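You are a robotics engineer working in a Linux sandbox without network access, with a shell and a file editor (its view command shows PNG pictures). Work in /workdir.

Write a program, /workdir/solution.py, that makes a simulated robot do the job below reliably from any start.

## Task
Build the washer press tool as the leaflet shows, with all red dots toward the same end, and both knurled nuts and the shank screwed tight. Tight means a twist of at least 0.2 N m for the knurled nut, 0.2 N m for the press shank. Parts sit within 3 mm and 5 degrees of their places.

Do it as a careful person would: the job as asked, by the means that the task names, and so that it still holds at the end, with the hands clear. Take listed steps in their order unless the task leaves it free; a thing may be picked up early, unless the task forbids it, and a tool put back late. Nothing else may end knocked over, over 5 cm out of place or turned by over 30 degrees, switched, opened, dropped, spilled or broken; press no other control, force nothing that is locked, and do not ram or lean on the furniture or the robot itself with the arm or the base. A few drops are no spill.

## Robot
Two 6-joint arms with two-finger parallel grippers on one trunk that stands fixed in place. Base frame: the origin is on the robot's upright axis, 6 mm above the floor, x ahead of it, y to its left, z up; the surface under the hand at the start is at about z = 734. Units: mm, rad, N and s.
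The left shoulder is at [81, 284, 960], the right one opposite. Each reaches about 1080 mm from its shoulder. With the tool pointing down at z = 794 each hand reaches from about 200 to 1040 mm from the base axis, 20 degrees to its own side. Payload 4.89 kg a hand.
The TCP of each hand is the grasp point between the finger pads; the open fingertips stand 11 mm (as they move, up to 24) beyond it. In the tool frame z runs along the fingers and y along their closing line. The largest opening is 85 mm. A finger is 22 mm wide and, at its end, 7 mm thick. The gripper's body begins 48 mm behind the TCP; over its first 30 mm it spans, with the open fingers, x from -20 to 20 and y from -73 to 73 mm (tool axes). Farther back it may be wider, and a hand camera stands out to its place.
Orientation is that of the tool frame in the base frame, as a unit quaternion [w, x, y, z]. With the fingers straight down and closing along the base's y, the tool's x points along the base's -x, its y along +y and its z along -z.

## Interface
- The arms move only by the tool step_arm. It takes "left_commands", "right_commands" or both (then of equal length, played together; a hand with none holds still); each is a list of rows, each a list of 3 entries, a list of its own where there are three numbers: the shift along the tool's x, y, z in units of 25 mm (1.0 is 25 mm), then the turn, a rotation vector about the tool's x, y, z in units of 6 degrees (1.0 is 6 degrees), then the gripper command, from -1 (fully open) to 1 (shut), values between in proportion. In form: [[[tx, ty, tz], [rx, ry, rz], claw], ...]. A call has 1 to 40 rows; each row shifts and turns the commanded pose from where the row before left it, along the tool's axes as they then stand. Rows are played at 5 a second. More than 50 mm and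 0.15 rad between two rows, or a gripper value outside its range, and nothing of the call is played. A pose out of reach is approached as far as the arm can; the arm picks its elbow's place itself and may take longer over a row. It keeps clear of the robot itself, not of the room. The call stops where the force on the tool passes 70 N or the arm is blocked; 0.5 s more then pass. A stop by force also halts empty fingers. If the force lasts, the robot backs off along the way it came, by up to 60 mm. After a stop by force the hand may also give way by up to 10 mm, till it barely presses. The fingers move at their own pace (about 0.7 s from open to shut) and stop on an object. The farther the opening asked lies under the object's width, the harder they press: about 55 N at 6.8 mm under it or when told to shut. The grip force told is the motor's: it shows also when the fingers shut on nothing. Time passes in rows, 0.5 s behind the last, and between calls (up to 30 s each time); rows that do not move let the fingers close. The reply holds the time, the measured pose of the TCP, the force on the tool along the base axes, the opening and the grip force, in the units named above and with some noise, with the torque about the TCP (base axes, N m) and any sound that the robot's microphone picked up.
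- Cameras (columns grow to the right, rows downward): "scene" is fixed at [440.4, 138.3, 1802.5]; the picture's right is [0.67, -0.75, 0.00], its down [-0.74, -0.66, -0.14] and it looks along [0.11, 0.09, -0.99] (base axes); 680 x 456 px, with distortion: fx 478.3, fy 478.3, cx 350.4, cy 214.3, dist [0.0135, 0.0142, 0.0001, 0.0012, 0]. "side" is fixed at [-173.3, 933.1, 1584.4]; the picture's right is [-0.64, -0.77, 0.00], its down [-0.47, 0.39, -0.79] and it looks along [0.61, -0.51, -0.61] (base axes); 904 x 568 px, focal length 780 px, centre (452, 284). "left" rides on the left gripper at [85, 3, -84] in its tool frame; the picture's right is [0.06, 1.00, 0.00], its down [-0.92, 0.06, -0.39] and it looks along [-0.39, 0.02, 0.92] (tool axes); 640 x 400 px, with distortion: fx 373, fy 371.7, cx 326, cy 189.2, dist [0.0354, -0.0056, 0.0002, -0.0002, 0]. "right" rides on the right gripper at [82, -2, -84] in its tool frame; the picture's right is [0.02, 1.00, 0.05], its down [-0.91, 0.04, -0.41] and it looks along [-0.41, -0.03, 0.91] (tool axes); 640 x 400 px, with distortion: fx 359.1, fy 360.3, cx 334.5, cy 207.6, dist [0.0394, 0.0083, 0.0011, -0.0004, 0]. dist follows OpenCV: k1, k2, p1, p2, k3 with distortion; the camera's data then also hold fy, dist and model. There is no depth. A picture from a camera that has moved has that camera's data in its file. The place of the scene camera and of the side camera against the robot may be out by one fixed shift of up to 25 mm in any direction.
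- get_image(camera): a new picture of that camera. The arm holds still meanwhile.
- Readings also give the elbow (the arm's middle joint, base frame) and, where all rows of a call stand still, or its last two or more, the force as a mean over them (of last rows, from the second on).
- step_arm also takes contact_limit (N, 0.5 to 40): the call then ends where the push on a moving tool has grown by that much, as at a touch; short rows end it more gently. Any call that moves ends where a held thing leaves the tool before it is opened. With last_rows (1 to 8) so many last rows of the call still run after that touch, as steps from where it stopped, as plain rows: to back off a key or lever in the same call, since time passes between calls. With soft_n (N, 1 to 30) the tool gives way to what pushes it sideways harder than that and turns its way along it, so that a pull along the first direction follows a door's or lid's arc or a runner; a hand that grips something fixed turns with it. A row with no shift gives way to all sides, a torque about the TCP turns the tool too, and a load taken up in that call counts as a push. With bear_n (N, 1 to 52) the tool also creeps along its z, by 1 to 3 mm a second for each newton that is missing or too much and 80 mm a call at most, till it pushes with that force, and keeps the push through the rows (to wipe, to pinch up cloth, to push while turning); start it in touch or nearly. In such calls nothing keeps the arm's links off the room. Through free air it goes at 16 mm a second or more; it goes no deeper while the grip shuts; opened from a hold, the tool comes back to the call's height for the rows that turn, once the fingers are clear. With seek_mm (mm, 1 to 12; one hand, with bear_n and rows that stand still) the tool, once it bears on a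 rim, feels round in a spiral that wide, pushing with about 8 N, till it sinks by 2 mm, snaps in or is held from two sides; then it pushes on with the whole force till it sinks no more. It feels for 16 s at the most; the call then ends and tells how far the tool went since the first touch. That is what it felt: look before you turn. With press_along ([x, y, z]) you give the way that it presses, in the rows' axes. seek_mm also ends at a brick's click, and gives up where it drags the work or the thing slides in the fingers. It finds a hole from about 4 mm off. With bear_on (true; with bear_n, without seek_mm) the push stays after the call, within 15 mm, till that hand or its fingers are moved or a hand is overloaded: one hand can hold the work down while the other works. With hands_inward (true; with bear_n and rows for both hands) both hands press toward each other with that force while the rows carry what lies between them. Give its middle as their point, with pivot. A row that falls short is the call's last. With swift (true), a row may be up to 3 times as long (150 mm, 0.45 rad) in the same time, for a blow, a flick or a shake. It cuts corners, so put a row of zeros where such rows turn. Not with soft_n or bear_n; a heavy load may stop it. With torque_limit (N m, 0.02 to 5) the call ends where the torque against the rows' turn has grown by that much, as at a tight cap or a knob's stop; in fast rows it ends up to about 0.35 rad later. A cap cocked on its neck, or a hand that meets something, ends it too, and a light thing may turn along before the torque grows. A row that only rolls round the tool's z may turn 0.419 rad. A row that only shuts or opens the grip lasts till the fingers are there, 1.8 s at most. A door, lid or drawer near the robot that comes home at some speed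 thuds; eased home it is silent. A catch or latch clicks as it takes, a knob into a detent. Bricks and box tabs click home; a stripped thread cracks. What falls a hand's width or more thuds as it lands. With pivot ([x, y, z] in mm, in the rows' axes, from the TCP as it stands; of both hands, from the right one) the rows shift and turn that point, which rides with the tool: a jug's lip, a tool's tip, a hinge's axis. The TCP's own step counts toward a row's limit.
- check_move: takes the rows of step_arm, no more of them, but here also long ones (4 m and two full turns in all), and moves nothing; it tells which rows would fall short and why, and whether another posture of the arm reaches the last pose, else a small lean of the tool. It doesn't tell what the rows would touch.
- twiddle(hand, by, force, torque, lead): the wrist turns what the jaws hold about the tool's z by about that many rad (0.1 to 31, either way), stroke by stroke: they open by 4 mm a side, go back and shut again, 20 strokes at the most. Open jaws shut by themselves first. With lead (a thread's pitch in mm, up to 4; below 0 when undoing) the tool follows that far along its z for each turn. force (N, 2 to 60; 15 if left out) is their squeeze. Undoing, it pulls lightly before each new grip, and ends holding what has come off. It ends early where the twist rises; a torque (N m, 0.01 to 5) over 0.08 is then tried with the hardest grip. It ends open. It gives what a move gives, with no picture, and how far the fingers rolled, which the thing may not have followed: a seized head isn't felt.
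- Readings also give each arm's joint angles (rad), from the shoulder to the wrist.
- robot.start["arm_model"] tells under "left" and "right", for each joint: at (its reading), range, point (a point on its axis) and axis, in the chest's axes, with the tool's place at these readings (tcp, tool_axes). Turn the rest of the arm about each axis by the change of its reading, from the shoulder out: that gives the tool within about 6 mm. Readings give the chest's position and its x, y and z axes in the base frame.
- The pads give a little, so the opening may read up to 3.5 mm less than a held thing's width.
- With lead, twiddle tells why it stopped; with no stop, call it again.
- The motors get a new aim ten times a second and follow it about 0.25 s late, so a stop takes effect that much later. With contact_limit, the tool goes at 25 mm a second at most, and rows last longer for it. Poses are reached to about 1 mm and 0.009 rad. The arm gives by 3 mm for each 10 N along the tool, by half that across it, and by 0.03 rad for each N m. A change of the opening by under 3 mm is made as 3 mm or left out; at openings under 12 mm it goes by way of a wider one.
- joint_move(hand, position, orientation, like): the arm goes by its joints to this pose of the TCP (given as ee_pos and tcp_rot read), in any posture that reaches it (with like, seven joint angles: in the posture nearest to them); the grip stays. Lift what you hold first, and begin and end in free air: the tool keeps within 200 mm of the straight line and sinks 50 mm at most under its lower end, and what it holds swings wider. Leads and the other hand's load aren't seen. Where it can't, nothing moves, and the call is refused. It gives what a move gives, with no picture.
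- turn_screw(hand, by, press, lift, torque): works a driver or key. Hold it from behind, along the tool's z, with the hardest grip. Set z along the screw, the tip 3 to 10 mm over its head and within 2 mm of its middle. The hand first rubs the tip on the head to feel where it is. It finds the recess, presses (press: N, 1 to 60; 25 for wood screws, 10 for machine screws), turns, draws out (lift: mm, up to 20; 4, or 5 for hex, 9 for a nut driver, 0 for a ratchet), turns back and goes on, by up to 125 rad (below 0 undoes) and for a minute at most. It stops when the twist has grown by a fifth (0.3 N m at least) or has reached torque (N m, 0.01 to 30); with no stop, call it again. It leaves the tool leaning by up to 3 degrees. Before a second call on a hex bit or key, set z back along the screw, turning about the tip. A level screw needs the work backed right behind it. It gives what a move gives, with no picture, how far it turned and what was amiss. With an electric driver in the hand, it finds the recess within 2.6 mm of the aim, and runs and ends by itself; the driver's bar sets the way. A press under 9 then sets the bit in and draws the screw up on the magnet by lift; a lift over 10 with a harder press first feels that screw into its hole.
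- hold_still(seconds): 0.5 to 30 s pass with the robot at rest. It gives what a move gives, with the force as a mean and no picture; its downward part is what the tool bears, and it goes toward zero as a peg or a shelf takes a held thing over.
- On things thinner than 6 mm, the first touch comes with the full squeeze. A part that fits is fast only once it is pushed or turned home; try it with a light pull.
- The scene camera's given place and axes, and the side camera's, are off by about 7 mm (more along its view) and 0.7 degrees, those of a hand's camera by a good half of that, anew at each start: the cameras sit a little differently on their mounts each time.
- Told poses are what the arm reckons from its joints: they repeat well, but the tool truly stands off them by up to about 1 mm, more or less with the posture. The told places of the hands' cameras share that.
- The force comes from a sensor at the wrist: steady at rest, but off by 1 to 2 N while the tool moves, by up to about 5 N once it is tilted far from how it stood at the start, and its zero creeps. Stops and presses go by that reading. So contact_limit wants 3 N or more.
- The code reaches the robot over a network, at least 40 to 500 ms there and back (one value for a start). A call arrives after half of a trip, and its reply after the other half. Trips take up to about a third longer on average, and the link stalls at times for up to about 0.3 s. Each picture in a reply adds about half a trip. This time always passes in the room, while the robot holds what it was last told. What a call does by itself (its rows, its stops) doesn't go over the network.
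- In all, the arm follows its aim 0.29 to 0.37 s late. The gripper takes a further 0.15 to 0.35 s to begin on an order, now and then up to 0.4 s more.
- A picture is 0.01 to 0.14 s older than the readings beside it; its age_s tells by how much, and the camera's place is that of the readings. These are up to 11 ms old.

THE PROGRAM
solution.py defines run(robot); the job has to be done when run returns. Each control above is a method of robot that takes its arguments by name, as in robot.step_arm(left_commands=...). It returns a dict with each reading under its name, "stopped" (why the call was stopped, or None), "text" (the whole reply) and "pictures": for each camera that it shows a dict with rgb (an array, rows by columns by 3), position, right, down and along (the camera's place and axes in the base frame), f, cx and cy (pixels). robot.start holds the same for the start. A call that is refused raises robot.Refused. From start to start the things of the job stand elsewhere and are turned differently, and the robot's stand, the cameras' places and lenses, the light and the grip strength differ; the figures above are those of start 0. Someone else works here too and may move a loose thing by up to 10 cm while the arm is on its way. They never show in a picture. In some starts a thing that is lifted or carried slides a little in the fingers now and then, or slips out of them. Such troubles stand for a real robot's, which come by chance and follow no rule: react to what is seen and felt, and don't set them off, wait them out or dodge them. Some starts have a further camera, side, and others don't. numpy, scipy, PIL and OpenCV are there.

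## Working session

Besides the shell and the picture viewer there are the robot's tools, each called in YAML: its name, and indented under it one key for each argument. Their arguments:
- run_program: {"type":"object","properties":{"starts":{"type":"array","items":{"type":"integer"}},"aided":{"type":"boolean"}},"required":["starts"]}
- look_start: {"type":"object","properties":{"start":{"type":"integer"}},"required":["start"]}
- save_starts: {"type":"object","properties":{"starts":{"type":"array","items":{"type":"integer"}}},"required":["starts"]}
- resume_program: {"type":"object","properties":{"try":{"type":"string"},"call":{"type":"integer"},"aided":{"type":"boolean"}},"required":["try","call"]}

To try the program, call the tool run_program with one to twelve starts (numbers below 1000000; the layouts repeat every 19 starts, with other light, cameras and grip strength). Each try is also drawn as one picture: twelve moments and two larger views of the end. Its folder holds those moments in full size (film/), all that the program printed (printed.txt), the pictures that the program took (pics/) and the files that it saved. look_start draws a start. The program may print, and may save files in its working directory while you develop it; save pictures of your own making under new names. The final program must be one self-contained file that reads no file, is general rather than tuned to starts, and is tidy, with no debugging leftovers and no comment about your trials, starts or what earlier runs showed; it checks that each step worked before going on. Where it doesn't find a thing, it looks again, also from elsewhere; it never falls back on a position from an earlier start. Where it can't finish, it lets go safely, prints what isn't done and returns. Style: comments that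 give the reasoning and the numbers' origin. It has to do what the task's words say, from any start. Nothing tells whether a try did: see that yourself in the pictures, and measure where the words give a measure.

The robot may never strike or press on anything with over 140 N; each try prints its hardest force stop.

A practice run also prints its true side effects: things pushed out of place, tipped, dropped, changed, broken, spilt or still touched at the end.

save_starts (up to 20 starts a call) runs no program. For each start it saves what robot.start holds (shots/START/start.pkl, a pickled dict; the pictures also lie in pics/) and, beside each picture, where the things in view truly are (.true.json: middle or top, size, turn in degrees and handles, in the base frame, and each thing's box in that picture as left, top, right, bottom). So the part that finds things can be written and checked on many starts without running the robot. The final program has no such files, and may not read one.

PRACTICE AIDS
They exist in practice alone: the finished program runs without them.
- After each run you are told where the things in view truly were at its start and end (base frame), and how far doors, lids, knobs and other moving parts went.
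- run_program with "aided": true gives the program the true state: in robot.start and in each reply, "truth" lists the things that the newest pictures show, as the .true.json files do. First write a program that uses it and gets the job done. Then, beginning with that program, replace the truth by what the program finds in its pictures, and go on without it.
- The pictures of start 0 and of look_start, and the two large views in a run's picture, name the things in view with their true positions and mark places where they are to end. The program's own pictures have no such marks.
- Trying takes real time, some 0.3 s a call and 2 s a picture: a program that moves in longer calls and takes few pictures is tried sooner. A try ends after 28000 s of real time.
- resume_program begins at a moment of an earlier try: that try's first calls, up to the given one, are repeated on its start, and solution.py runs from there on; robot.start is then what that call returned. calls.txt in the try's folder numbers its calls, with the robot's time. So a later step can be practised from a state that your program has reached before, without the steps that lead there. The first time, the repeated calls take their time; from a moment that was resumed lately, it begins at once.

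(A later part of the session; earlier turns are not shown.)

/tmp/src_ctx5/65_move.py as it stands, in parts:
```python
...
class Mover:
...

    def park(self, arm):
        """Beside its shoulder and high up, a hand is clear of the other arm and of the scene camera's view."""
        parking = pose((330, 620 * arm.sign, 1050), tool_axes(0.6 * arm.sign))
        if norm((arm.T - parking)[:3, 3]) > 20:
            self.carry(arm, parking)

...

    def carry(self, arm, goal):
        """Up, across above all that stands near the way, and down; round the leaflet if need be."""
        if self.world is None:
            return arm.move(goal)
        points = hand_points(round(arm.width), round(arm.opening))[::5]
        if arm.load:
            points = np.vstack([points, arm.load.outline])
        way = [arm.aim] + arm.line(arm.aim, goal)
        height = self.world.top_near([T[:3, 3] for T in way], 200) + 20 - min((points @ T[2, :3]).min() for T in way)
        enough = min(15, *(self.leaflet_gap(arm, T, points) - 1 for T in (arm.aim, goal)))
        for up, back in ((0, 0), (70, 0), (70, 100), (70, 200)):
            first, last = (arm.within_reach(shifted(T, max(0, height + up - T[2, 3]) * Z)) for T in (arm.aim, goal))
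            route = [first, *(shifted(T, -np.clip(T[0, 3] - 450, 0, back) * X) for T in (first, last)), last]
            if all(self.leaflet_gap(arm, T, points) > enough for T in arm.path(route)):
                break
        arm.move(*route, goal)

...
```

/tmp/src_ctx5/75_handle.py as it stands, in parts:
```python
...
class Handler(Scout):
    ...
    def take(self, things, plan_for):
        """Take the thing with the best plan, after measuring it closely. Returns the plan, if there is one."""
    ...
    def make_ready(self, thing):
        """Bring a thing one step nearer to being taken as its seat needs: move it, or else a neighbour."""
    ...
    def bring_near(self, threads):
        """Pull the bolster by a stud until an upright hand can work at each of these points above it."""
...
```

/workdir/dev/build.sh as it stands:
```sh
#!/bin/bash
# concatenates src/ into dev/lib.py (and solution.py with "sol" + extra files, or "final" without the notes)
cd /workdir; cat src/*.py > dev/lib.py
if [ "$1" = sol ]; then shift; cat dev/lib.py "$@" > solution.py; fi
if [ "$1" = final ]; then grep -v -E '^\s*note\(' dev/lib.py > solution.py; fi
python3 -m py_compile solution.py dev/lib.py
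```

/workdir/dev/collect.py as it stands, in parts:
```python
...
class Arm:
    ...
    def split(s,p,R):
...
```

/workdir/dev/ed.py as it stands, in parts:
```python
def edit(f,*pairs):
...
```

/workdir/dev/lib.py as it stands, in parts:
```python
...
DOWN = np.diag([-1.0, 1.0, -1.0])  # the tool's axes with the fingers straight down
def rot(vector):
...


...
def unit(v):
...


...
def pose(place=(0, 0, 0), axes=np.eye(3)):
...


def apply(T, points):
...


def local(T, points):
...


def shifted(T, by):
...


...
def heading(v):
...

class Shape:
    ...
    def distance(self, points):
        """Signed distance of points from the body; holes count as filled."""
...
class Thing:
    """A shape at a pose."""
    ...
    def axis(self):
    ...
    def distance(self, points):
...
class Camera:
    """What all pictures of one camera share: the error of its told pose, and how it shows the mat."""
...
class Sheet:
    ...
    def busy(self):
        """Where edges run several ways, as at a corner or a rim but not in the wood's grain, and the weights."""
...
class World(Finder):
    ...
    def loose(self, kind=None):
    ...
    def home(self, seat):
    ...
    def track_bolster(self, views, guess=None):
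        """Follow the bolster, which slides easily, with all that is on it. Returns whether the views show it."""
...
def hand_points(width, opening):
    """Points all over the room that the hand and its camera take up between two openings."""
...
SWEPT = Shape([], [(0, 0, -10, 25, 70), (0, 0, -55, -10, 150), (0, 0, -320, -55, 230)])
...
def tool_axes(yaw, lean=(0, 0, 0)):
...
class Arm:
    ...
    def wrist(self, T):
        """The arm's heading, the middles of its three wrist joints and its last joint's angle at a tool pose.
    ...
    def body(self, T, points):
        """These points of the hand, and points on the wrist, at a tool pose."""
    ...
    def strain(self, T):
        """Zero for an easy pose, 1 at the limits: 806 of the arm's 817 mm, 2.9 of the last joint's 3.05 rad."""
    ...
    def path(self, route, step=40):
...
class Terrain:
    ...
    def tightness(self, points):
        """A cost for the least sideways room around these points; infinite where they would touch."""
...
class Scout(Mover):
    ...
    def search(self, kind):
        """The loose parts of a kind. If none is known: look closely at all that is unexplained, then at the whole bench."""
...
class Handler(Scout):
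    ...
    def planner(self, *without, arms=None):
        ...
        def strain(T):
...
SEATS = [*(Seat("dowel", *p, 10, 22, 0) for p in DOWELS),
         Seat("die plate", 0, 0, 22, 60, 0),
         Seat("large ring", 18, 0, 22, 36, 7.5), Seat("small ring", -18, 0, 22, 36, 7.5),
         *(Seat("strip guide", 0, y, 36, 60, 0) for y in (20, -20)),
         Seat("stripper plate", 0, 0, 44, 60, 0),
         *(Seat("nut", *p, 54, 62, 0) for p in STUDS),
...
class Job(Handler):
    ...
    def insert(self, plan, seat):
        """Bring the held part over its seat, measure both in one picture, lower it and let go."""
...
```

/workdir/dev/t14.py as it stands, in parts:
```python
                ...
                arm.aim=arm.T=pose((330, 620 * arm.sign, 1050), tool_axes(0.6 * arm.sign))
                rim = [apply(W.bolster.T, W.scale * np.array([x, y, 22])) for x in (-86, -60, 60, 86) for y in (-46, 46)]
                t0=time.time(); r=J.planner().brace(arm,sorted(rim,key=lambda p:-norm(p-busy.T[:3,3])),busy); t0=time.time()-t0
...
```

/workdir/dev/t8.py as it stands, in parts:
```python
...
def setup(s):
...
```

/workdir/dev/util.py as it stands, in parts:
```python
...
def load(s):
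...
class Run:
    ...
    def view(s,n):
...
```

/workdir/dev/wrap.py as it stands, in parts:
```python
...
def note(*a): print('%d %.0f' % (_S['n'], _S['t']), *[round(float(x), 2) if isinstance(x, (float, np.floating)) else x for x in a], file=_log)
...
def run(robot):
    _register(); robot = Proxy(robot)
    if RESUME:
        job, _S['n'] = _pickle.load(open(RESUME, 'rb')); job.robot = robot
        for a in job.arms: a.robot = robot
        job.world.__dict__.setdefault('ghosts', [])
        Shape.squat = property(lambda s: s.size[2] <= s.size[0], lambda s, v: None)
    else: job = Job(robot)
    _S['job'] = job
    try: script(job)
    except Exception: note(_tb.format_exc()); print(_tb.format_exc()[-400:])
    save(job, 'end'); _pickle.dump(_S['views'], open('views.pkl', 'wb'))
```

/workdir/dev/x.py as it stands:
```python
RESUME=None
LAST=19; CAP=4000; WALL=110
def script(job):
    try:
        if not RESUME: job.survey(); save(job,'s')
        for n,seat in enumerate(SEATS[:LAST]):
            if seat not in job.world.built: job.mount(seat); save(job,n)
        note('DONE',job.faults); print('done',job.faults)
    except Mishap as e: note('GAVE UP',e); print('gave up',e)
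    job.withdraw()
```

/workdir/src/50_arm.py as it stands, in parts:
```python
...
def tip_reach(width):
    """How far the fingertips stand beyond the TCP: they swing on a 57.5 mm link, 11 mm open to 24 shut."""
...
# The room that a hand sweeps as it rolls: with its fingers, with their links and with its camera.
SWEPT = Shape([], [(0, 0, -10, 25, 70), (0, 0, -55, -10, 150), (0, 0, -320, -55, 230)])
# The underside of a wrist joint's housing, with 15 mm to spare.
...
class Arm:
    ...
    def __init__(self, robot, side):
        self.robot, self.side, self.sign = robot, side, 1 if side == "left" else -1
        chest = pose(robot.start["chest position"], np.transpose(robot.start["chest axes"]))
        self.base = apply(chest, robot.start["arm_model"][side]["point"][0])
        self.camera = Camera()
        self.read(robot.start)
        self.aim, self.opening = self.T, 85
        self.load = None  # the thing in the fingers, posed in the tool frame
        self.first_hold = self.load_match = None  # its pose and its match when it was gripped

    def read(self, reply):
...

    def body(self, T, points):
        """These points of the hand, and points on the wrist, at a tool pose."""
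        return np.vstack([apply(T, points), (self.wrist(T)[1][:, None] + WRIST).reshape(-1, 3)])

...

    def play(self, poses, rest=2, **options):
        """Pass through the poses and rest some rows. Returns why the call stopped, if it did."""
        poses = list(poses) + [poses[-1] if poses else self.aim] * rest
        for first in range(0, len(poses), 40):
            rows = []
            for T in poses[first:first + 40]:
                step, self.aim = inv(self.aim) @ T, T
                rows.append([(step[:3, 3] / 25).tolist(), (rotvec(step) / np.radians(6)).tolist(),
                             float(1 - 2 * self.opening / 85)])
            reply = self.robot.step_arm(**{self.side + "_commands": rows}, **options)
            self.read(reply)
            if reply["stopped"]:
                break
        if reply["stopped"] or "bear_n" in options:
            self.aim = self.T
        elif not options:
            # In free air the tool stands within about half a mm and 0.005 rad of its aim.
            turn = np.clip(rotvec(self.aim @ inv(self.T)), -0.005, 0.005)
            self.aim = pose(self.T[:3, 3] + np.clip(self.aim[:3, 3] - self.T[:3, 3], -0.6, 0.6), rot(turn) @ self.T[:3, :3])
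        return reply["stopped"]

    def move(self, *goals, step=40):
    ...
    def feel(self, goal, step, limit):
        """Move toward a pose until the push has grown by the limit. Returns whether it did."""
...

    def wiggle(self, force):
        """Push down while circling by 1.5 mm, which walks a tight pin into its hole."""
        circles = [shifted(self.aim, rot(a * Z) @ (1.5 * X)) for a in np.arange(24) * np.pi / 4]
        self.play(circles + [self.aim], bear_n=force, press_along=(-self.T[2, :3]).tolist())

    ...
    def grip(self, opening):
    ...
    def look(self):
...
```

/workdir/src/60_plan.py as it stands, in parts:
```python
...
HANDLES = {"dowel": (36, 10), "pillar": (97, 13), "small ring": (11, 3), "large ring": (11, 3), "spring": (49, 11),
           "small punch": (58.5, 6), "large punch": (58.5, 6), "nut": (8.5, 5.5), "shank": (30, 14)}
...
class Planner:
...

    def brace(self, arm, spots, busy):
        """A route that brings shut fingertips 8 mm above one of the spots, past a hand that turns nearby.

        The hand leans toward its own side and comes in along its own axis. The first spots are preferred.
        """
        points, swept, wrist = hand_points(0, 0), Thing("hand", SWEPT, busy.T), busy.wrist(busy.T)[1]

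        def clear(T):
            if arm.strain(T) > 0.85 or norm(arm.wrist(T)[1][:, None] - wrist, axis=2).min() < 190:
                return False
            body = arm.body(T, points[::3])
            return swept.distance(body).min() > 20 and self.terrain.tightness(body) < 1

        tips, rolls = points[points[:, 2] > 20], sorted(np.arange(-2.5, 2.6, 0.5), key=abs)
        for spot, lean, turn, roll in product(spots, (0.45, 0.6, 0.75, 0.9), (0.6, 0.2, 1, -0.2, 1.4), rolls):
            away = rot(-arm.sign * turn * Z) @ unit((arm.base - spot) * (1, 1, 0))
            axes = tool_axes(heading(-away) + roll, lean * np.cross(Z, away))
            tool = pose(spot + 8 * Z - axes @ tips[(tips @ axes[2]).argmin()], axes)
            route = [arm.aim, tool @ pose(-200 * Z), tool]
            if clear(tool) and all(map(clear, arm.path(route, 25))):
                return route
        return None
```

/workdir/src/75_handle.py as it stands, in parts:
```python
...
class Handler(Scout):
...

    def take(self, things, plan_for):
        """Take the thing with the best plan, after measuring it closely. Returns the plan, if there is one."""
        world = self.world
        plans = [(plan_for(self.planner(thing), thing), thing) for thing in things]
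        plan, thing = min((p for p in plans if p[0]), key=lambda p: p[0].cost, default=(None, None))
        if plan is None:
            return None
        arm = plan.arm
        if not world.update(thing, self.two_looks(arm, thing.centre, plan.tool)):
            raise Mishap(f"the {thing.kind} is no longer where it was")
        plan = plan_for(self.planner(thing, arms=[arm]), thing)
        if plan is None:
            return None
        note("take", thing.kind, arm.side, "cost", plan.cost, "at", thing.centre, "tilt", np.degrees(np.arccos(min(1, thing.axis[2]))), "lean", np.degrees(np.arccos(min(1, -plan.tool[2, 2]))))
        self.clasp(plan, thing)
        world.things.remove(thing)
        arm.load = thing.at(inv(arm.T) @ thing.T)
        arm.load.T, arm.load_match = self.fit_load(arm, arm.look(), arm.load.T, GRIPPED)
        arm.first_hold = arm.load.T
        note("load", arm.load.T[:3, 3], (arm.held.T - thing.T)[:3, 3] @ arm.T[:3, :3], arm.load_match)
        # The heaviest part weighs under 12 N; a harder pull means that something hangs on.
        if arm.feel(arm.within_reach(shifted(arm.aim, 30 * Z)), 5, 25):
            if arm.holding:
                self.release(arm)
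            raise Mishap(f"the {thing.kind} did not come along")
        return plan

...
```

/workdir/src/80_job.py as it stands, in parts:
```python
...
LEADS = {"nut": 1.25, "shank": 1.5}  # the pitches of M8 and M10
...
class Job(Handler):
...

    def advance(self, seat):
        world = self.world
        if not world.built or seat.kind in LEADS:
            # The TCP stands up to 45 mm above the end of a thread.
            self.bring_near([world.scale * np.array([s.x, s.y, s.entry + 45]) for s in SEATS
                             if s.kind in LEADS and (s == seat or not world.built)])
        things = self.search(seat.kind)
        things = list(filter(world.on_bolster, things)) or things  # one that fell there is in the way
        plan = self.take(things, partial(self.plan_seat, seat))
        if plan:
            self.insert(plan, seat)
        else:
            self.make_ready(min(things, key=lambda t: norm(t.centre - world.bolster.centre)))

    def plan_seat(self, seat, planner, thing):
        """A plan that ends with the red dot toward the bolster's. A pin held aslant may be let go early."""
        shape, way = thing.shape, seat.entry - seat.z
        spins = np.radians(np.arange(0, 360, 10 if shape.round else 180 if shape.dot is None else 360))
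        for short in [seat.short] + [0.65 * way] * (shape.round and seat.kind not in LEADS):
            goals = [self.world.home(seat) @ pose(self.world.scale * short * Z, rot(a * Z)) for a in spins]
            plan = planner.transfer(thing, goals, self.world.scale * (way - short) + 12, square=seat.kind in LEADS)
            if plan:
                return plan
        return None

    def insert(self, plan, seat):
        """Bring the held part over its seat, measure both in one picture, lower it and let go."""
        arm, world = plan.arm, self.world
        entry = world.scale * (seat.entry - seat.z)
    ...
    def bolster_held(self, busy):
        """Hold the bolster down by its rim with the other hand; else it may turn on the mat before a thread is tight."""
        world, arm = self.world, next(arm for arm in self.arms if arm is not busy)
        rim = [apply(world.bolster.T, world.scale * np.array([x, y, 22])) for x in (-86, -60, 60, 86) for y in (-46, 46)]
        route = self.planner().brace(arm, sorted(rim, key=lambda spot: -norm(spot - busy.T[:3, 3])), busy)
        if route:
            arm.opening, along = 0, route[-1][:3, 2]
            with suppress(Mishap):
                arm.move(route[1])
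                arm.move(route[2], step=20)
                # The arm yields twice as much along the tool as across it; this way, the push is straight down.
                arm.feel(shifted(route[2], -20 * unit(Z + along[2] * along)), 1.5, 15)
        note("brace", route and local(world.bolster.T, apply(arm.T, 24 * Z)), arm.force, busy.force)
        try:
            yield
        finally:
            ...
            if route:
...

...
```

```bash
cd /workdir/dev; cat > q.py <<'EOF'
from t8 import *
J=setup(4); W=J.world
for seat in SEATS[:8]:
    t=W.loose(seat.kind)[0]; t.T=W.home(seat); W.built[seat]=t
seat=SEATS[8]; busy,arm=J.arms
busy.T=pose(apply(W.home(seat),34*Z),tool_axes(busy.wrist(pose(W.bolster.centre,DOWN))[0]))
arm.aim=arm.T=pose((330, 620 * arm.sign, 1050), tool_axes(0.6 * arm.sign))
P=J.planner(); points=hand_points(0,0); swept=Thing('h',SWEPT,busy.T); tips=points[points[:,2]>20]; wrist=busy.wrist(busy.T)[1]
print(busy.T[:3,3],W.level)
for x,y in ((86,46),(86,-46)):
  spot=apply(W.bolster.T,W.scale*np.array([x,y,22])); print(spot)
  for lean,turn in product((.45,.6,.75,.9),(.2,1.)):
    o=''
    for roll in (0,1,-1,2,-2):
            away = rot(-arm.sign * turn * Z) @ unit((arm.base - spot) * (1, 1, 0))
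            axes = tool_axes(heading(-away) + roll, lean * np.cross(Z, away))
            T = pose(spot + 8 * Z - axes @ tips[(tips @ axes[2]).argmin()], axes)
            b=arm.body(T,points[::3]); o+=' | s%.1f w%.0f k%.0f t%.1f'%(arm.strain(T),norm(arm.wrist(T)[1][:, None] - wrist, axis=2).min(),swept.distance(b).min(),P.terrain.tightness(b))
    print(lean,turn,o)
EOF
OMP_NUM_THREADS=1 timeout 200 python3 q.py
```

```text
[740.97  24.49 820.4 ] 730.6384514412041
[827.89  15.34 753.38]
0.45 0.2  | s0.0 w92 k-110 t0.0 | s0.0 w93 k-113 tinf | s0.0 w100 k-106 t0.0 | s0.1 w101 k-105 t0.0 | s0.0 w92 k-111 t0.0
0.45 1.0  | s0.0 w147 k-59 tinf | s0.0 w148 k-54 t0.0 | s0.0 w154 k-51 t0.0 | s1.2 w155 k-51 t0.0 | s0.0 w147 k-53 t0.0
0.6 0.2  | s0.0 w124 k-90 t0.0 | s0.0 w124 k-89 tinf | s0.0 w130 k-84 t0.0 | s0.1 w131 k-82 t0.0 | s0.0 w124 k-90 t0.0
0.6 1.0  | s0.0 w182 k-53 tinf | s0.0 w182 k-53 t0.3 | s0.0 w187 k-33 t0.3 | s1.2 w189 k-36 t0.0 | s0.0 w182 k-52 t0.3
0.75 0.2  | s0.0 w161 k-62 t0.0 | s0.0 w161 k-62 tinf | s0.0 w165 k-57 t0.0 | s0.1 w166 k-56 t0.0 | s0.0 w161 k-62 t0.0
0.75 1.0  | s0.0 w218 k-46 tinf | s0.0 w218 k-48 tinf | s0.0 w222 k-31 tinf | s1.2 w224 k-32 tinf | s0.0 w218 k-47 tinf
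0.9 0.2  | s0.0 w199 k-48 t0.0 | s0.0 w198 k-44 tinf | s0.0 w201 k-39 t0.0 | s0.0 w203 k-33 tinf | s0.0 w198 k-40 t0.3
0.9 1.0  | s0.0 w255 k-39 tinf | s0.0 w254 k-35 tinf | s0.0 w258 k-25 tinf | s1.2 w259 k-23 tinf | s0.0 w255 k-38 tinf
[748.02 -36.06 753.38]
0.45 0.2  | s0.0 w157 k-59 t0.0 | s0.0 w156 k-56 t0.0 | s0.0 w160 k-47 t0.0 | s0.2 w161 k-45 t0.3 | s0.0 w157 k-55 t0.0
0.45 1.0  | s0.0 w175 k-59 t0.0 | s0.0 w174 k-50 tinf | s0.0 w175 k-47 t0.0 | s1.2 w176 k-38 t0.0 | s0.0 w175 k-46 t0.0
0.6 0.2  | s0.0 w195 k-59 t0.0 | s0.0 w195 k-53 t0.0 | s0.0 w197 k-33 t0.0 | s0.1 w199 k-36 t0.0 | s0.0 w195 k-52 t0.0
0.6 1.0  | s0.0 w215 k-48 t0.3 | s0.0 w214 k-33 tinf | s0.0 w214 k-33 t0.3 | s1.1 w215 k-36 t0.0 | s0.0 w214 k-35 t1.2
0.75 0.2  | s0.0 w228 k-45 t0.0 | s0.0 w228 k-36 t0.0 | s0.0 w235 k-31 t0.0 | s0.1 w236 k-34 t0.0 | s0.0 w228 k-38 t0.0
0.75 1.0  | s0.0 w253 k-36 t0.3 | s0.1 w252 k-26 tinf | s0.0 w253 k-28 t0.3 | s1.1 w254 k-32 tinf | s0.0 w253 k-27 tinf
0.9 0.2  | s0.0 w261 k-31 tinf | s0.0 w261 k-27 t0.0 | s0.0 w267 k-25 t0.0 | s0.1 w268 k-26 t0.0 | s0.0 w261 k-23 t0.0
0.9 1.0  | s0.0 w291 k-23 tinf | s0.1 w290 k-17 tinf | s0.0 w290 k-21 tinf | s1.0 w291 k-22 tinf | s0.0 w290 k-21 t0.3
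```

```bash
cd /workdir; ls runs/018_start49 runs/018_start49/film | head -40; python3 -c "
import cv2,numpy as np
ims=[]
for s in (0,1,2,3,4,5,6,7):
    import os
    f=f'shots/{s}/pics/000_side.png'
    if os.path.exists(f): ims.append(f)
print(ims)
import json,pickle
out=[]
for f in ims[:3]:
    p=json.load(open(f[:-4]+'.json')); st=pickle.load(open(f.split('pics')[0]+'start.pkl','rb')); im=cv2.imread(f)
    for side in ('left','right'):
        d=np.array(st[side+'_ee_pos'])+[0,0,80]-p['position']; z=d@p['along']; u=(p['cx']+p['f']*(d@p['right'])/z,p['cy']+p['f']*(d@p['down'])/z)
        out.append(cv2.resize(cv2.getRectSubPix(im,(170,170),u),None,fx=2.5,fy=2.5,interpolation=cv2.INTER_CUBIC))
cv2.imwrite('dev/a.jpg',np.vstack([np.hstack(out[::2]),np.hstack(out[1::2])]))
"
```

```text
runs/018_start49:
calls.txt
film
film.png
log.txt
pics
printed.txt
solution.py
state_0.pkl
state_1.pkl
state_2.pkl
state_3.pkl
state_4.pkl
state_5.pkl
state_6.pkl
state_7.pkl
state_end.pkl
state_s.pkl
views.pkl

runs/018_start49/film:
00_0s.png
01_36s.png
02_82s.png
03_120s.png
04_196s.png
05_280s.png
06_393s.png
07_546s.png
08_818s.png
09_957s.png
10_1124s.png
11_1265s.png
['shots/0/pics/000_side.png', 'shots/1/pics/000_side.png', 'shots/2/pics/000_side.png', 'shots/3/pics/000_side.png', 'shots/4/pics/000_side.png', 'shots/5/pics/000_side.png', 'shots/6/pics/000_side.png', 'shots/7/pics/000_side.png']
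```

View /workdir/dev/a.jpg

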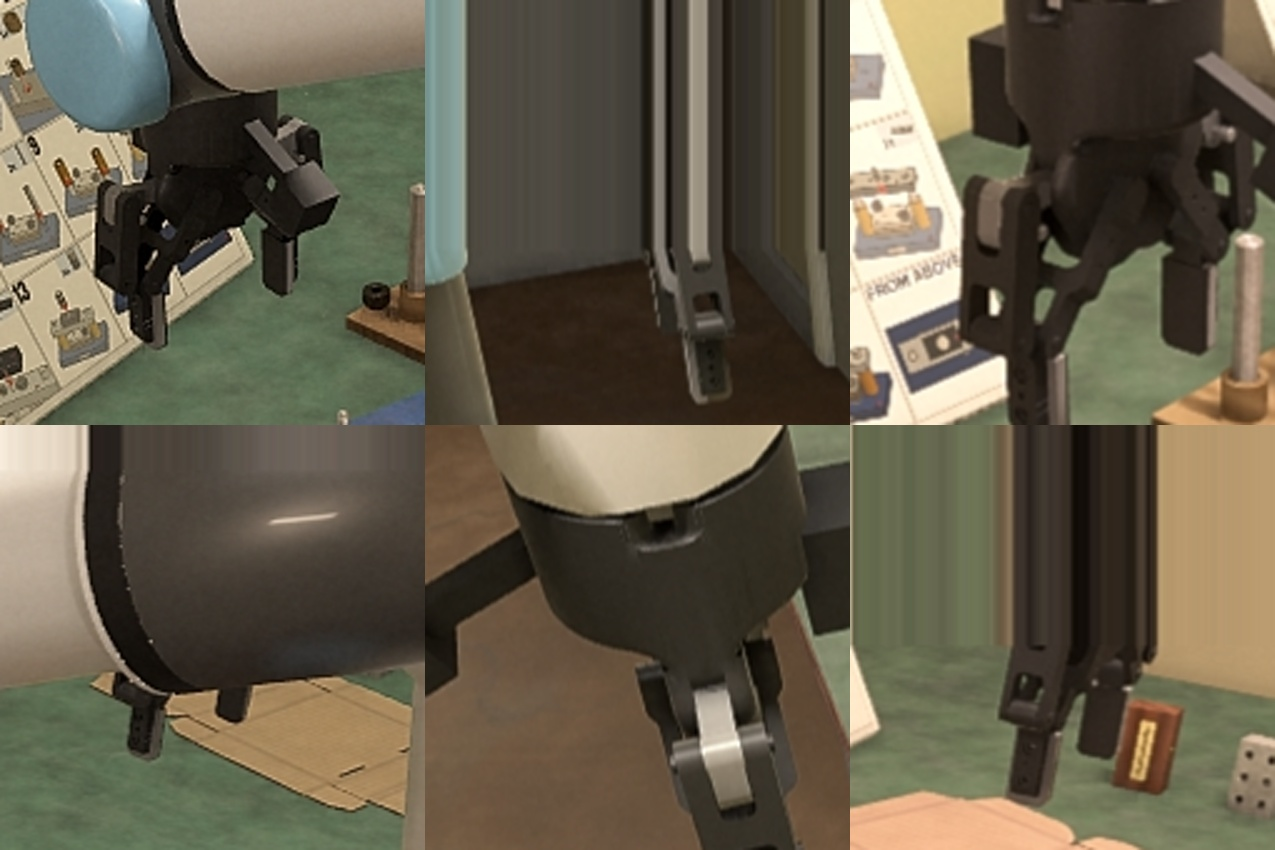

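```bash
cd /workdir; cat > dev/e.py <<'EOF'
import sys; sys.path.insert(0,'/workdir/dev')
from ed import edit
edit('src/50_arm.py','(0, 0, -55, -10, 150), (0, 0, -320, -55, 230)','(0, 0, -62, -10, 150), (0, 0, -140, -62, 224)')
edit('src/60_plan.py','(0.45, 0.6, 0.75, 0.9), (0.6, 0.2, 1, -0.2, 1.4)','(0.6, 0.75, 0.9, 1.05), (0.6, 0.3, 0.9, 0, 1.2, -0.3, 1.5, -0.6)',
'.min() > 20 and self.terrain.tightness(body) < 1','.min() > 8 and self.terrain.tightness(body) < 1')
EOF
python3 dev/e.py; dev/build.sh; cd dev; sed -i 's/for x in (-86, -60, 60, 86) for y in (-46, 46)/for x in (-88, -60, -30, 0, 30, 60, 88) for y in (-48, 48)/' t14.py; (OMP_NUM_THREADS=1 timeout 500 python3 t14.py 0 1 2 3 4 5 6 7 8 9 > o1 2>&1 &  OMP_NUM_THREADS=1 timeout 500 python3 t14.py 10 11 12 13 14 15 16 17 18 > o2 2>&1; wait); cat o1 o2 | sed 's/ [01]s |/ |/g'
```

```text
0 nut left NONE [647. 178. 764.] 1.1s
0 nr 149/34/259 | 0 nl 138/34/278 | 0 nr 83/60/347 | 0 sl 98/34/282 | 0 sr 109/34/191 | 
1 nl 132/52/123 | 1 nr 142/34/277 | 1 nl 132/34/287 | 1 nr 134/52/112 | 1 sl 92/34/283 | 1 sr 113/43/161 | 
2 nut left NONE [737. -49. 772.] 1.1s
2 nr 143/34/277 | 2 nl 133/34/290 | 2 nr 82/60/331 | 2 sl 108/34/182 | 2 sr 93/34/282 | 
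3 nut left NONE [691.  71. 761.] 1.1s
3 nr 124/34/258 | 3 nl 124/34/280 | 3 nr 142/43/144 | 3 sl 100/43/209 | 3 sr 88/34/279 | 
4 nut left NONE [740.  64. 762.] 1.2s
4 nr 140/34/286 | 4 nl 133/34/282 | 4 nut right NONE [740.  64. 762.] 1.1s
4 sl 94/34/279 | 4 sr 100/34/283 | 
5 nut left NONE [754. -32. 772.] 1.1s
5 nr 123/34/278 | 5 nl 123/34/280 | 5 nr 77/60/331 | 5 sl 106/43/215 | 5 sr 98/34/276 | 
6 nut left NONE [ 694. -106.  770.] 1.1s
6 nr 141/34/281 | 6 nl 132/34/289 | 6 nut right NONE [ 694. -106.  770.] 1.2s
6 sl 107/34/264 | 6 sr 92/34/275 | 
7 nut left NONE [774. 107. 775.] 1.0s
7 nr 144/34/269 | 7 nl 136/34/283 | 7 sl 96/34/283 | 7 sr 100/43/212 | 
8 nut left NONE [850.  44. 777.] 1.0s
8 nr 145/34/267 | 8 nl 136/34/280 | 8 sl 108/43/134 | 
9 nut left NONE [ 733. -195.  776.] 1.1s
9 nr 140/60/323 | 9 nr 124/43/217 | 9 sr 83/34/269 | 
10 nut left NONE [731. -60. 773.] 1.1s
10 nr 133/43/275 | 10 nl 121/34/219 | 10 nr 137/43/208 | 10 sl 105/52/203 | 10 sr 103/43/289 | 
11 nut left NONE [662. -76. 781.] 1.1s
11 nr 145/34/270 | 11 nl 138/34/288 | 11 nr 133/43/176 | 11 sl 98/34/286 | 11 sr 101/43/217 | 
12 nut left NONE [711. 147. 765.] 1.1s
12 nr 132/43/295 | 12 nl 121/43/314 | 12 nut right NONE [711. 147. 765.] 1.1s
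12 sl 103/43/214 | 12 sr 91/34/275 | 
13 nut left NONE [772.  30. 765.] 1.1s
13 nr 131/43/295 | 13 nl 123/43/309 | 13 nr 130/52/120 | 13 sl 89/34/274 | 13 sr 88/43/172 | 
14 nut left NONE [755. 135. 762.] 1.0s
14 nr 146/34/279 | 14 nl 134/34/287 | 14 sl 106/34/279 | 14 sr 113/43/211 | 
15 nut left NONE [716. -28. 764.] 1.1s
15 nr 123/34/273 | 15 nl 123/34/269 | 15 nr 79/60/335 | 15 sl 88/34/278 | 15 sr 99/43/208 | 
16 nl 131/60/155 | 16 nr 145/34/277 | 16 nl 133/34/283 | 16 sl 112/43/201 | 
17 nr 140/34/286 | 17 nl 144/34/286 | 17 nr 82/60/304 | 17 sr 103/52/161 | 
18 nl 134/52/200 | 18 nr 142/34/279 | 18 nl 133/34/285 | 18 sl 95/34/165 | 18 sr 92/34/277 | 
```

```bash
cd /workdir; cat > dev/e.py <<'EOF'
import sys; sys.path.insert(0,'/workdir/dev')
from ed import edit
edit('src/50_arm.py','''    def body(self, T, points):''','''    def skeleton(self, T):
        """Points along the links at a tool pose: an upper arm of 425 mm, set 138 mm inward, and a forearm of 392 mm."""
        angle, joints, _ = self.wrist(T)
        aside, out = rot(angle * Z) @ Y, joints[2] - self.base
        lift = np.arccos(min(1, (425 ** 2 + out @ out - 392 ** 2) / (2 * 425 * norm(out))))
        elbow, inward = self.base + 425 * rot(-lift * aside) @ unit(out), -138 * self.sign * aside
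        corners = [self.base + inward, elbow + inward, elbow, *joints[::-1]]
        return np.linspace(corners[:-1], corners[1:], 12).reshape(-1, 3)

    def body(self, T, points):''',
'''        self.camera = Camera()
        self.read''','''        # Beside its shoulder and high up, a hand is clear of the other arm and of the scene camera's view.
        self.parking = pose((330, 620 * self.sign, 1050), tool_axes(0.6 * self.sign))
        self.camera = Camera()
        self.read''')
edit('src/65_move.py',('    def park(self','    def carry'),'''    def other(self, arm):
        return self.arms[arm is self.arms[0]]

    def park(self, arm):
        if norm((arm.T - arm.parking)[:3, 3]) > 20:
            self.carry(arm, arm.parking)

    def travel(self, arm, goal):
        self.park(self.other(arm))
        self.carry(arm, goal)

''')
edit('src/60_plan.py',('    def brace(',''),'''    def brace(self, arm, spots, busy, work):
        """A route that takes shut fingertips to 8 mm above one of the spots, while the busy hand rolls at its work.

        The hand leans toward its own side and comes in along its own axis. Spots with a long lever go first.
        """
        points, swept, links = hand_points(0, 0), Thing("hand", SWEPT, work), busy.skeleton(work)

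        def clear(T):
            body = arm.body(T, points[::3])
            return (swept.distance(body).min() > 12 and arm.strain(T) < 0.85 and self.terrain.tightness(body) < 1
                    and norm(arm.skeleton(T)[:, None] - links, axis=2).min() > 200)

        tips, rolls = points[points[:, 2] > 20], sorted(np.arange(-2.5, 2.6, 0.5), key=abs)
        spots = sorted(spots, key=lambda spot: -norm(spot - work[:3, 3]))
        for turns in ((0.6, 0.3, 0.9, 0, 1.2), (-0.3, -0.6)):
            for spot, lean, turn, roll in product(spots, (0.75, 0.6, 0.9, 1.05), turns, rolls):
                away = rot(-arm.sign * turn * Z) @ unit((arm.base - spot) * (1, 1, 0))
                axes = tool_axes(heading(-away) + roll, lean * np.cross(Z, away))
                tool = pose(spot + 8 * Z - axes @ tips[(tips @ axes[2]).argmin()], axes)
                route = [arm.parking, tool @ pose(-200 * Z), tool]
                if clear(tool) and all(map(clear, arm.path(route, 25))):
                    return route
        return None

''')
edit('src/75_handle.py','def take(self, things, plan_for):','def take(self, things, plan_for, arms=None):',
'plans = [(plan_for(self.planner(thing), thing), thing)','plans = [(plan_for(self.planner(thing, arms=arms), thing), thing)')
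edit('src/80_job.py',
('    def advance(','    def plan_seat'),'''    def advance(self, seat):
        world, arms = self.world, self.arms
        if not world.built or seat.kind in LEADS:
            # The TCP stands up to 45 mm above the end of a thread.
            self.bring_near([world.scale * np.array([s.x, s.y, s.entry + 45]) for s in SEATS
                             if s.kind in LEADS and (s == seat or not world.built)])
        things = self.search(seat.kind)
        things = list(filter(world.on_bolster, things)) or things  # one that fell there is in the way
        if seat.kind in LEADS and len(self.tried) < 5:
            arms = [arm for arm in arms if self.leaves_room(arm, seat)] or arms
        plan = self.take(things, partial(self.plan_seat, seat), arms)
        if plan:
            self.insert(plan, seat)
        else:
            self.make_ready(min(things, key=lambda t: norm(t.centre - world.bolster.centre)))

    def leaves_room(self, arm, seat):
        """Whether this arm can screw a part home while the other one holds the bolster."""
        middle, below = self.world.scale * np.array(HANDLES[seat.kind])
        work = pose(apply(self.world.home(seat), (middle - below + tip_reach(20)) * Z), DOWN)
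        return arm.strain(shifted(work, 20 * Z)) < 0.9 and self.holding_route(arm, work) is not None

    def holding_route(self, busy, work):
        """The other hand's route to a spot 8 mm inside the bolster's rim."""
        rim = self.world.scale * np.array([(x, y, 22) for x in range(-87, 88, 29) for y in (-47, 47)])
        return self.planner().brace(self.other(busy), apply(self.world.bolster.T, rim), busy, work)

''',
('        world, arm = self.world, next(arm','        if route:\n            arm.opening'),'''        arm, route = self.other(busy), self.holding_route(busy, shifted(busy.T, -6 * Z))
''',
'local(world.bolster.T, apply(arm.T, 24 * Z))','local(self.world.bolster.T, apply(arm.T, 24 * Z))')
EOF
python3 dev/e.py; dev/build.sh; cd dev; cat > t14.py <<'EOF'
# brace feasibility
from t8 import *
for s in map(int,sys.argv[1:]):
    J=setup(s); W=J.world; print(s,end=' ')
    st=lambda T:max(min(a.strain(pose(p,DOWN)) for a in J.arms) for p in apply(T,[W.scale*np.array([q.x,q.y,q.entry+45]) for q in SEATS if q.kind in LEADS]))
    while st(W.bolster.T)>.85: W.bolster.T=shifted(W.bolster.T,-5*X)
    for seat in SEATS:
        t=(W.loose(seat.kind) or [None])[0]
        if seat.kind in LEADS:
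            t0=time.time(); arms=[a for a in J.arms if J.leaves_room(a,seat)]; t0=time.time()-t0
            P=[(J.plan_seat(seat,J.planner(u,arms=arms),u),u) for u in W.loose(seat.kind)]; P=[p for p in P if p[0]]
            if P: t=min(P,key=lambda p:p[0].cost)[1]
            o=''
            for a in arms:
                w=pose(apply(W.home(seat),(28 if seat.kind=='nut' else 42)*Z),DOWN); r=J.holding_route(a,w)
                o+=' %s:'%a.side[0]+('%.0f/%.0f'%(norm((apply(r[2],24*Z)-w[:3,3])[:2]),np.degrees(np.arccos(-r[2][2,2]))) if r else 'LOST')
            print(seat.kind,o or 'NONE','direct' if P else 'RELAY','%.0fs'%t0,end=' | ',flush=True)
        if t: W.things.remove(t)
        t=Thing(seat.kind,W.shapes[seat.kind],W.home(seat)); W.things.append(t); W.built[seat]=t
    print()
EOF
(OMP_NUM_THREADS=1 timeout 500 python3 t14.py 0 1 2 3 4 5 6 7 8 9 > o1 2>&1 &  OMP_NUM_THREADS=1 timeout 500 python3 t14.py 10 11 12 13 14 15 16 17 18 > o2 2>&1; wait); cat o1 o2
```

```text
0 nut  r:144/43 direct 1s | nut  l:138/43 r:83/60 RELAY 1s | shank  l:98/43 r:93/43 RELAY 0s | 
1 nut  r:135/43 direct 1s | nut  l:132/43 RELAY 1s | shank  l:92/43 r:92/43 RELAY 0s | 
2 nut  r:142/43 direct 1s | nut  l:132/43 RELAY 1s | shank  l:92/43 r:92/43 RELAY 1s | 
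3 nut  r:126/43 direct 1s | nut  l:127/43 RELAY 1s | shank  l:89/43 r:87/43 RELAY 0s | 
4 nut  r:139/43 direct 1s | nut  l:131/43 RELAY 1s | shank  l:91/43 r:100/43 RELAY 0s | 
5 nut  r:134/43 direct 1s | nut  l:124/43 RELAY 1s | shank  l:101/43 r:101/43 RELAY 0s | 
6 nut  r:141/43 direct 1s | nut  l:132/43 RELAY 1s | shank  l:109/43 r:101/43 RELAY 0s | 
7 nut  r:146/43 direct 1s | nut  l:135/43 direct 0s | shank  l:95/43 RELAY 0s | 
8 nut  r:147/43 direct 1s | nut  l:135/43 RELAY 0s | shank  l:109/60 RELAY 0s | 
9 nut  r:108/60 direct 1s | nut  r:119/52 direct 0s | shank  r:83/43 RELAY 0s | 
10 nut  r:126/52 direct 1s | nut  l:128/43 RELAY 1s | shank  l:86/43 r:98/43 RELAY 0s | 
11 nut  r:144/43 direct 1s | nut  l:137/43 direct 1s | shank  l:97/43 r:96/43 RELAY 0s | 
12 nut  r:127/43 direct 1s | nut  l:120/43 direct 1s | shank  l:84/43 r:83/43 RELAY 0s | 
13 nut  r:126/43 direct 1s | nut  l:122/43 RELAY 1s | shank  l:86/43 r:83/43 RELAY 0s | 
14 nut  r:145/43 direct 1s | nut  l:134/43 direct 0s | shank  l:109/43 RELAY 0s | 
15 nut  r:132/43 direct 1s | nut  l:125/43 RELAY 1s | shank  l:88/43 r:86/43 RELAY 0s | 
16 nut  r:144/43 direct 1s | nut  l:133/43 RELAY 0s | shank  l:112/52 RELAY 0s | 
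17 nut  r:139/43 RELAY 0s | nut  l:131/43 RELAY 1s | shank  r:91/43 RELAY 0s | 
18 nut  r:141/43 direct 1s | nut  l:132/43 direct 0s | shank  l:111/43 r:92/43 RELAY 0s | 
```

```bash
cd /workdir; sed -i "1s|.*|RESUME='/workdir/runs/018_start49/state_7.pkl'|; 2s|.*|LAST=10; CAP=4000; WALL=50|" dev/x.py; sed -i 's|        for a in job.arms: a.robot = robot|        for a in job.arms: a.robot = robot; a.parking = pose((330, 620 * a.sign, 1050), tool_axes(0.6 * a.sign))|' dev/wrap.py; dev/build.sh sol dev/wrap.py dev/x.py
```

```text
(no output)
```

resume_program:
  try: "018_start49"
  call: 312

```text
start 49: the program ran to its end; ended at 1272 s after 70 calls; force stops 0; side effects: none; picture: runs/019_start49/film.png
truly, at the start (base frame, mm): press tool bolster middle [662.0, -76.0, 781.0], turned -106.0 degrees; die plate middle [667.0, 223.0, 775.0], turned -105.0 degrees; stripper plate middle [640.0, 119.0, 773.0], turned -105.0 degrees; punch plate middle [821.0, 195.0, 777.0], turned -94.0 degrees; backing plate middle [535.0, -22.0, 758.0], turned 24.0 degrees; locating dowel middle [479.0, -364.0, 786.0], turned -142.0 degrees; small die ring middle [686.0, -263.0, 757.0], turned -57.0 degrees; strip guide middle [574.0, 130.0, 772.0], turned 90.0 degrees; guide pillar middle [704.0, -357.0, 819.0], turned 100.0 degrees; urethane spring middle [837.0, -42.0, 780.0], turned 129.0 degrees; small punch middle [612.0, -518.0, 794.0], turned -113.0 degrees; locating dowel middle [465.0, -397.0, 786.0], turned 107.0 degrees; large die ring middle [811.0, -512.0, 757.0], turned 99.0 degrees; strip guide middle [529.0, 137.0, 772.0], turned -90.0 degrees; guide pillar middle [706.0, -421.0, 819.0], turned -65.0 degrees; urethane spring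 middle [657.0, -412.0, 793.0], turned -91.0 degrees
truly, at the end (base frame, mm): press tool bolster middle [738.0, -50.0, 781.0], turned 27.0 degrees; die plate middle [738.0, -50.0, 779.0], turned 27.0 degrees; stripper plate middle [738.0, -50.0, 800.0], turned 27.0 degrees; punch plate middle [824.0, 198.0, 772.0], turned -99.0 degrees; backing plate middle [519.0, 8.0, 758.0], turned 50.0 degrees; locating dowel middle [759.0, -16.0, 784.0], turned 13.0 degrees; small die ring middle [721.0, -59.0, 779.0], turned 63.0 degrees; strip guide middle [747.0, -68.0, 791.0], turned -153.0 degrees; guide pillar middle [704.0, -357.0, 819.0], turned 100.0 degrees; urethane spring middle [864.0, -92.0, 780.0], turned 167.0 degrees; small punch middle [612.0, -518.0, 794.0], turned -113.0 degrees; locating dowel middle [717.0, -84.0, 784.0], turned -76.0 degrees; large die ring middle [754.0, -41.0, 779.0], turned -125.0 degrees; strip guide middle [728.0, -31.0, 791.0], turned 27.0 degrees; guide pillar middle [706.0, -421.0, 819.0], turned -65.0 degrees; urethane spring middle [657.0, -412.0, 793.0], turned -91.0 degrees
.play(self.path((self.aim, *goals), step))
  File "solution.py", line 1171, in play
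    reply = self.robot.step_arm(**{self.side + "_commands": rows}, **options)
  File "solution.py", line 2107, in call
    if _S['t'] > CAP or _time.time() - _T0 > 60 * WALL: raise RuntimeError('time cap')
                                                        ^^^^^^^^^^^^^^^^^^^^^^^^^^^^^^
RuntimeError: time cap
```

```bash
cd /workdir; cut -c1-260 runs/019_start49/log.txt | grep -v "measure\|^  " | head -70
```

```text
316 640 take nut right cost 0.31 at [ 548.68 -112.1   757.6 ] tilt 0.0 lean 0.0
319 645 last look [-0.11 -0.3   0.18] 0.65
321 651 gripped -0.46 [ 0.2 -0.9  0.3]
322 651 load [ 0.15 -0.12 26.92] [ 0.2 -0.  -0. ] 0.54
325 656 load now [-0.01  0.29 -0.52] -0.1 0.56
325 656 bolster [ 0.26  0.2  -0.11] 0.0 0.71
326 658 above [ 0.26  0.4  11.61] entry 8.31 [ 0.4 -0.8 -0.4]
329 666 caught True [-1.1  0.1 -2.9]
334 681 brace [-84.48  62.82  30.5 ] [1.1 0.4 2.5] [ 0.  -0.4 -0.5]
335 746   # twiddle {'hand': 'right', 'by': 31, 'lead': 1.25, 'torque': 0.4} | fingers rolled: 16.057 strokes: 6
335 746 twiddled [ 0.75 -0.18  5.21] [-0.07 -0.29] 34.0 7.41
337 812   # twiddle {'hand': 'right', 'by': 31, 'lead': 1.25, 'torque': 0.4} | fingers rolled: 15.708 strokes: 6
337 812 twiddled [ 0.85 -0.11  2.22] [1.14 0.37] 32.8 4.22
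339 835   # twiddle {'hand': 'right', 'by': 31, 'lead': 1.25, 'torque': 0.4} | fingers rolled: 0.122 strokes: 2 stopped: the twist at the wrist rose to the torque asked for
339 835 twiddled [-0.18 -1.05  2.01] [ 0.7  -0.12] 32.8 1.09
339 835 unbrace [-0.9  1.8  3.9]
348 856 bolster [ 0.9  -1.28 -0.33] -1.62 0.74
348 856 SEATED nut [-0.19  0.16  0.38] [ 0.01 -0.    0.04] 0.63
348 856 saved 8 cpu 3.87 wall min 22.16
354 874 take nut left cost 0.3 at [ 476.57 -114.24  757.58] tilt 0.0 lean 0.0
357 879 last look [-0.14  0.23  0.23] 0.63
359 884 gripped -0.46 [-0.2 -1.1 -0.8]
360 884 load [ 0.38 -0.17 27.63] [-0.16 -0.17  0.  ] 0.51
363 890 load now [ 0.   -0.14  0.07] 0.05 0.54
363 890 bolster [ 0.63 -1.3   0.49] 0.12 0.69
364 892 above [ 0.09 -0.34 12.05] entry 8.31 [ 0.1 -0.8 -0.8]
367 900 caught True [ -1.   -0.5 -11.9]
373 917 brace [ 78.87 -53.7   29.74] [ 1.6  0.  -0.7] [ 0.2 -1.1 -1.1]
374 981   # twiddle {'hand': 'left', 'by': 31, 'lead': 1.25, 'torque': 0.4} | fingers rolled: 16.057 strokes: 6
374 981 twiddled [-2.19  1.24  4.26] [-1.18 -0.04] 32.8 7.44
376 1049   # twiddle {'hand': 'left', 'by': 31, 'lead': 1.25, 'torque': 0.4} | fingers rolled: 15.882 strokes: 6
376 1049 twiddled [-2.03  1.66  1.56] [-1.17  0.2 ] 32.8 4.25
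378 1130   # twiddle {'hand': 'left', 'by': 31, 'lead': 1.25, 'torque': 0.4} | fingers rolled: 7.837 strokes: 9
378 1130 twiddled [-2.18  1.14  1.34] [-0.39 -0.24] 33.2 1.09
380 1206   # twiddle {'hand': 'left', 'by': 31, 'lead': 1.25, 'torque': 0.4} | fingers rolled: 9.006 strokes: 10
380 1206 twiddled [-2.15 -0.5   1.54] [-0.49  0.39] 34.0 -0.47
382 1272   # twiddle {'hand': 'left', 'by': 31, 'lead': 1.25, 'torque': 0.4} | fingers rolled: 6.597 strokes: 9
382 1272 twiddled [-0.01  1.99  0.04] [-0.38  0.39] 34.0 -2.26
383 1272 unbrace [ 0.8 -0.9 -1.2]
384 1272 Traceback (most recent call last):
RuntimeError: time cap

During handling of the above exception, another exception occurred:

Traceback (most recent call last):
RuntimeError: time cap

384 1272 saved end cpu 7.3 wall min 50.37
```

View /workdir/runs/019_start49/film.png

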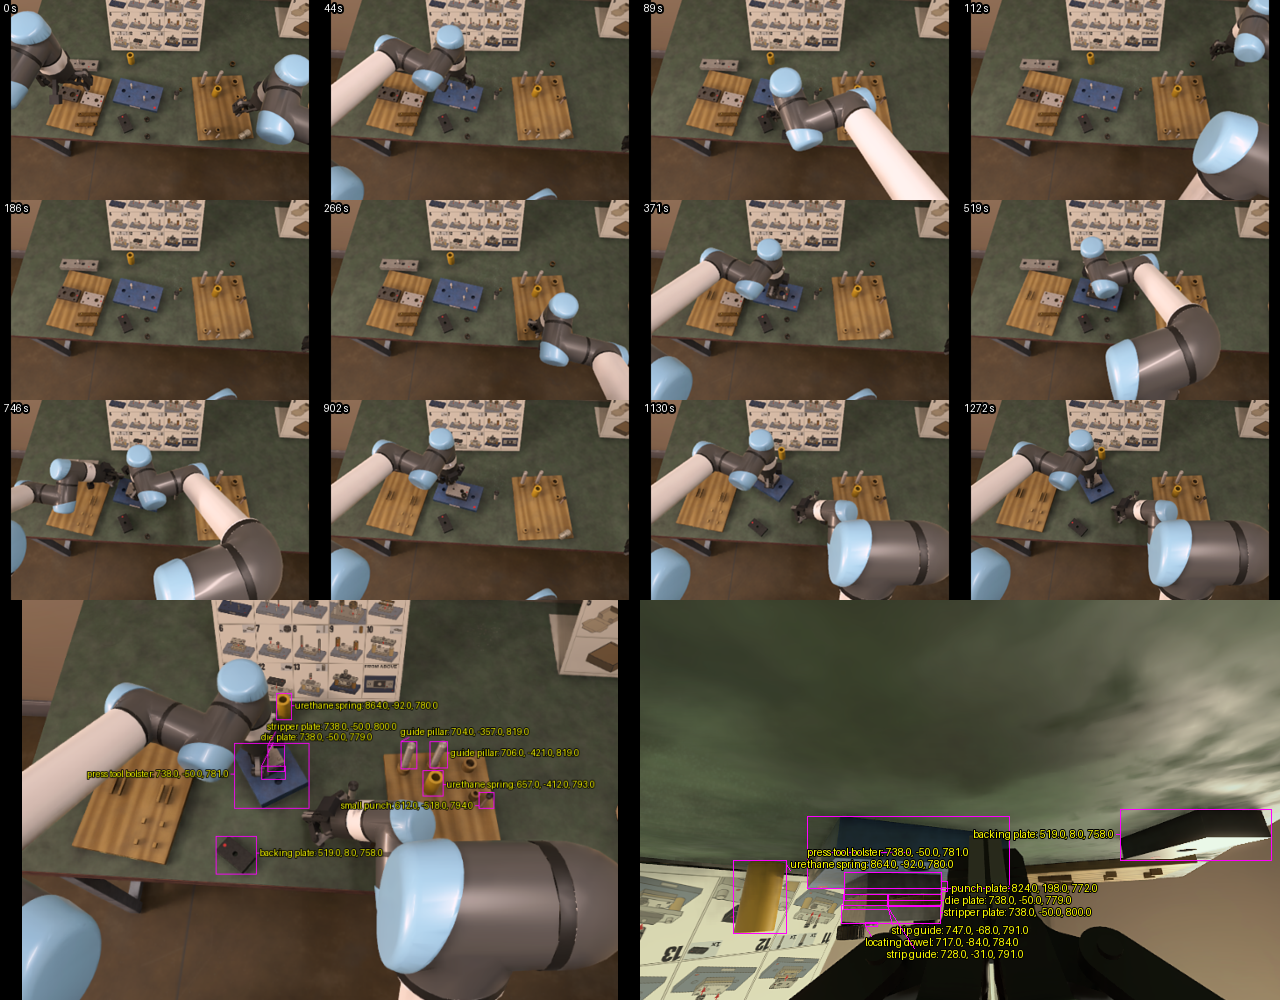

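```bash
cd /workdir; grep -n "^ *33[0-5]\b\|^ *3\(68\|69\|7[0-4]\)\b" runs/019_start49/calls.txt | cut -c1-400; grep -n "#" runs/019_start49/log.txt | grep -v twiddle | cut -c1-400; head -3 runs/019_start49/calls.txt
```

```text
330:330 667.2 s step_arm
331:331 668.7 s step_arm
332:332 673.8 s step_arm
333:333 677.4 s step_arm
334:334 681.0 s step_arm
335:335 746.2 s twiddle
368:368 902.4 s step_arm
369:369 904.0 s step_arm
370:370 905.5 s step_arm
371:371 910.6 s step_arm
372:372 914.0 s step_arm
373:373 917.0 s step_arm
374:374 981.0 s twiddle
1 4.3 s step_arm
2 6.8 s step_arm
3 7.1 s get_image
```

```bash
cd /workdir; cat > dev/e.py <<'EOF'
import sys; sys.path.insert(0,'/workdir/dev')
from ed import edit
edit('src/60_plan.py','''                tool = pose(spot + 8 * Z - axes @ tips[(tips @ axes[2]).argmin()], axes)
''','''                heights = tips @ axes[2]
                tool = pose(spot + 8 * Z - axes @ tips[heights < heights.min() + 1].mean(0), axes)
''')
edit('src/50_arm.py','''    def wiggle(self''','''    def lean_on(self, force):
        """Feel for a top just below, and stay pushing on it. Returns whether the push is there.

        The arm yields 0.3 mm for each N along the tool and half that across it, so a leaning hand must go aslant.
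        """
        free, along = self.force, self.T[:3, 2]
        yielding = -0.15 * (Z + along[2] * along)
        if self.feel(shifted(self.aim, 16 * unit(yielding)), 1.5, 5):
            for _ in range(4):
                note("lean", self.T[:3, 3], self.force - free)
                missing = force - (self.force - free)[2]
                if missing < 0.2 * force:
                    return True
                self.play([shifted(self.aim, missing * yielding)], loaded=True)
        return False

    def wiggle(self''',
'def play(self, poses, rest=2, **options):','def play(self, poses, rest=2, loaded=False, **options):',
'        elif not options:','        elif not (options or loaded):')
edit('src/80_job.py',
('            arm.opening, along = 0','        note("brace"'),'''            arm.opening = 0
            with suppress(Mishap):
                arm.move(route[1])
                arm.move(route[2], step=20)
                arm.lean_on(30)
''')
EOF
python3 dev/e.py; cat > dev/y.py <<'EOF'
def _s(self,arm,seat):
    with self.bolster_held(arm):
        o=self.other(arm)
        for k in range(2):
            r=self.robot.hold_still(seconds=2); o.read(r); arm.read(r); note('hold',o.T[:3,3],o.force,arm.force)
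        arm.grip(32); note('open',arm.force)
        for k in range(3):
            r=self.robot.hold_still(seconds=3); o.read(r); arm.read(r); note('hold',o.T[:3,3],o.force,arm.force)
        o.look(); self.robot.get_image(camera='scene')
    note('back',o.T[:3,3])
    self.world.track_bolster([arm.look()])
    raise RuntimeError('stop')
Job.screw=_s
EOF
dev/build.sh sol dev/wrap.py dev/x.py dev/y.py
```

```text
(no output)
```

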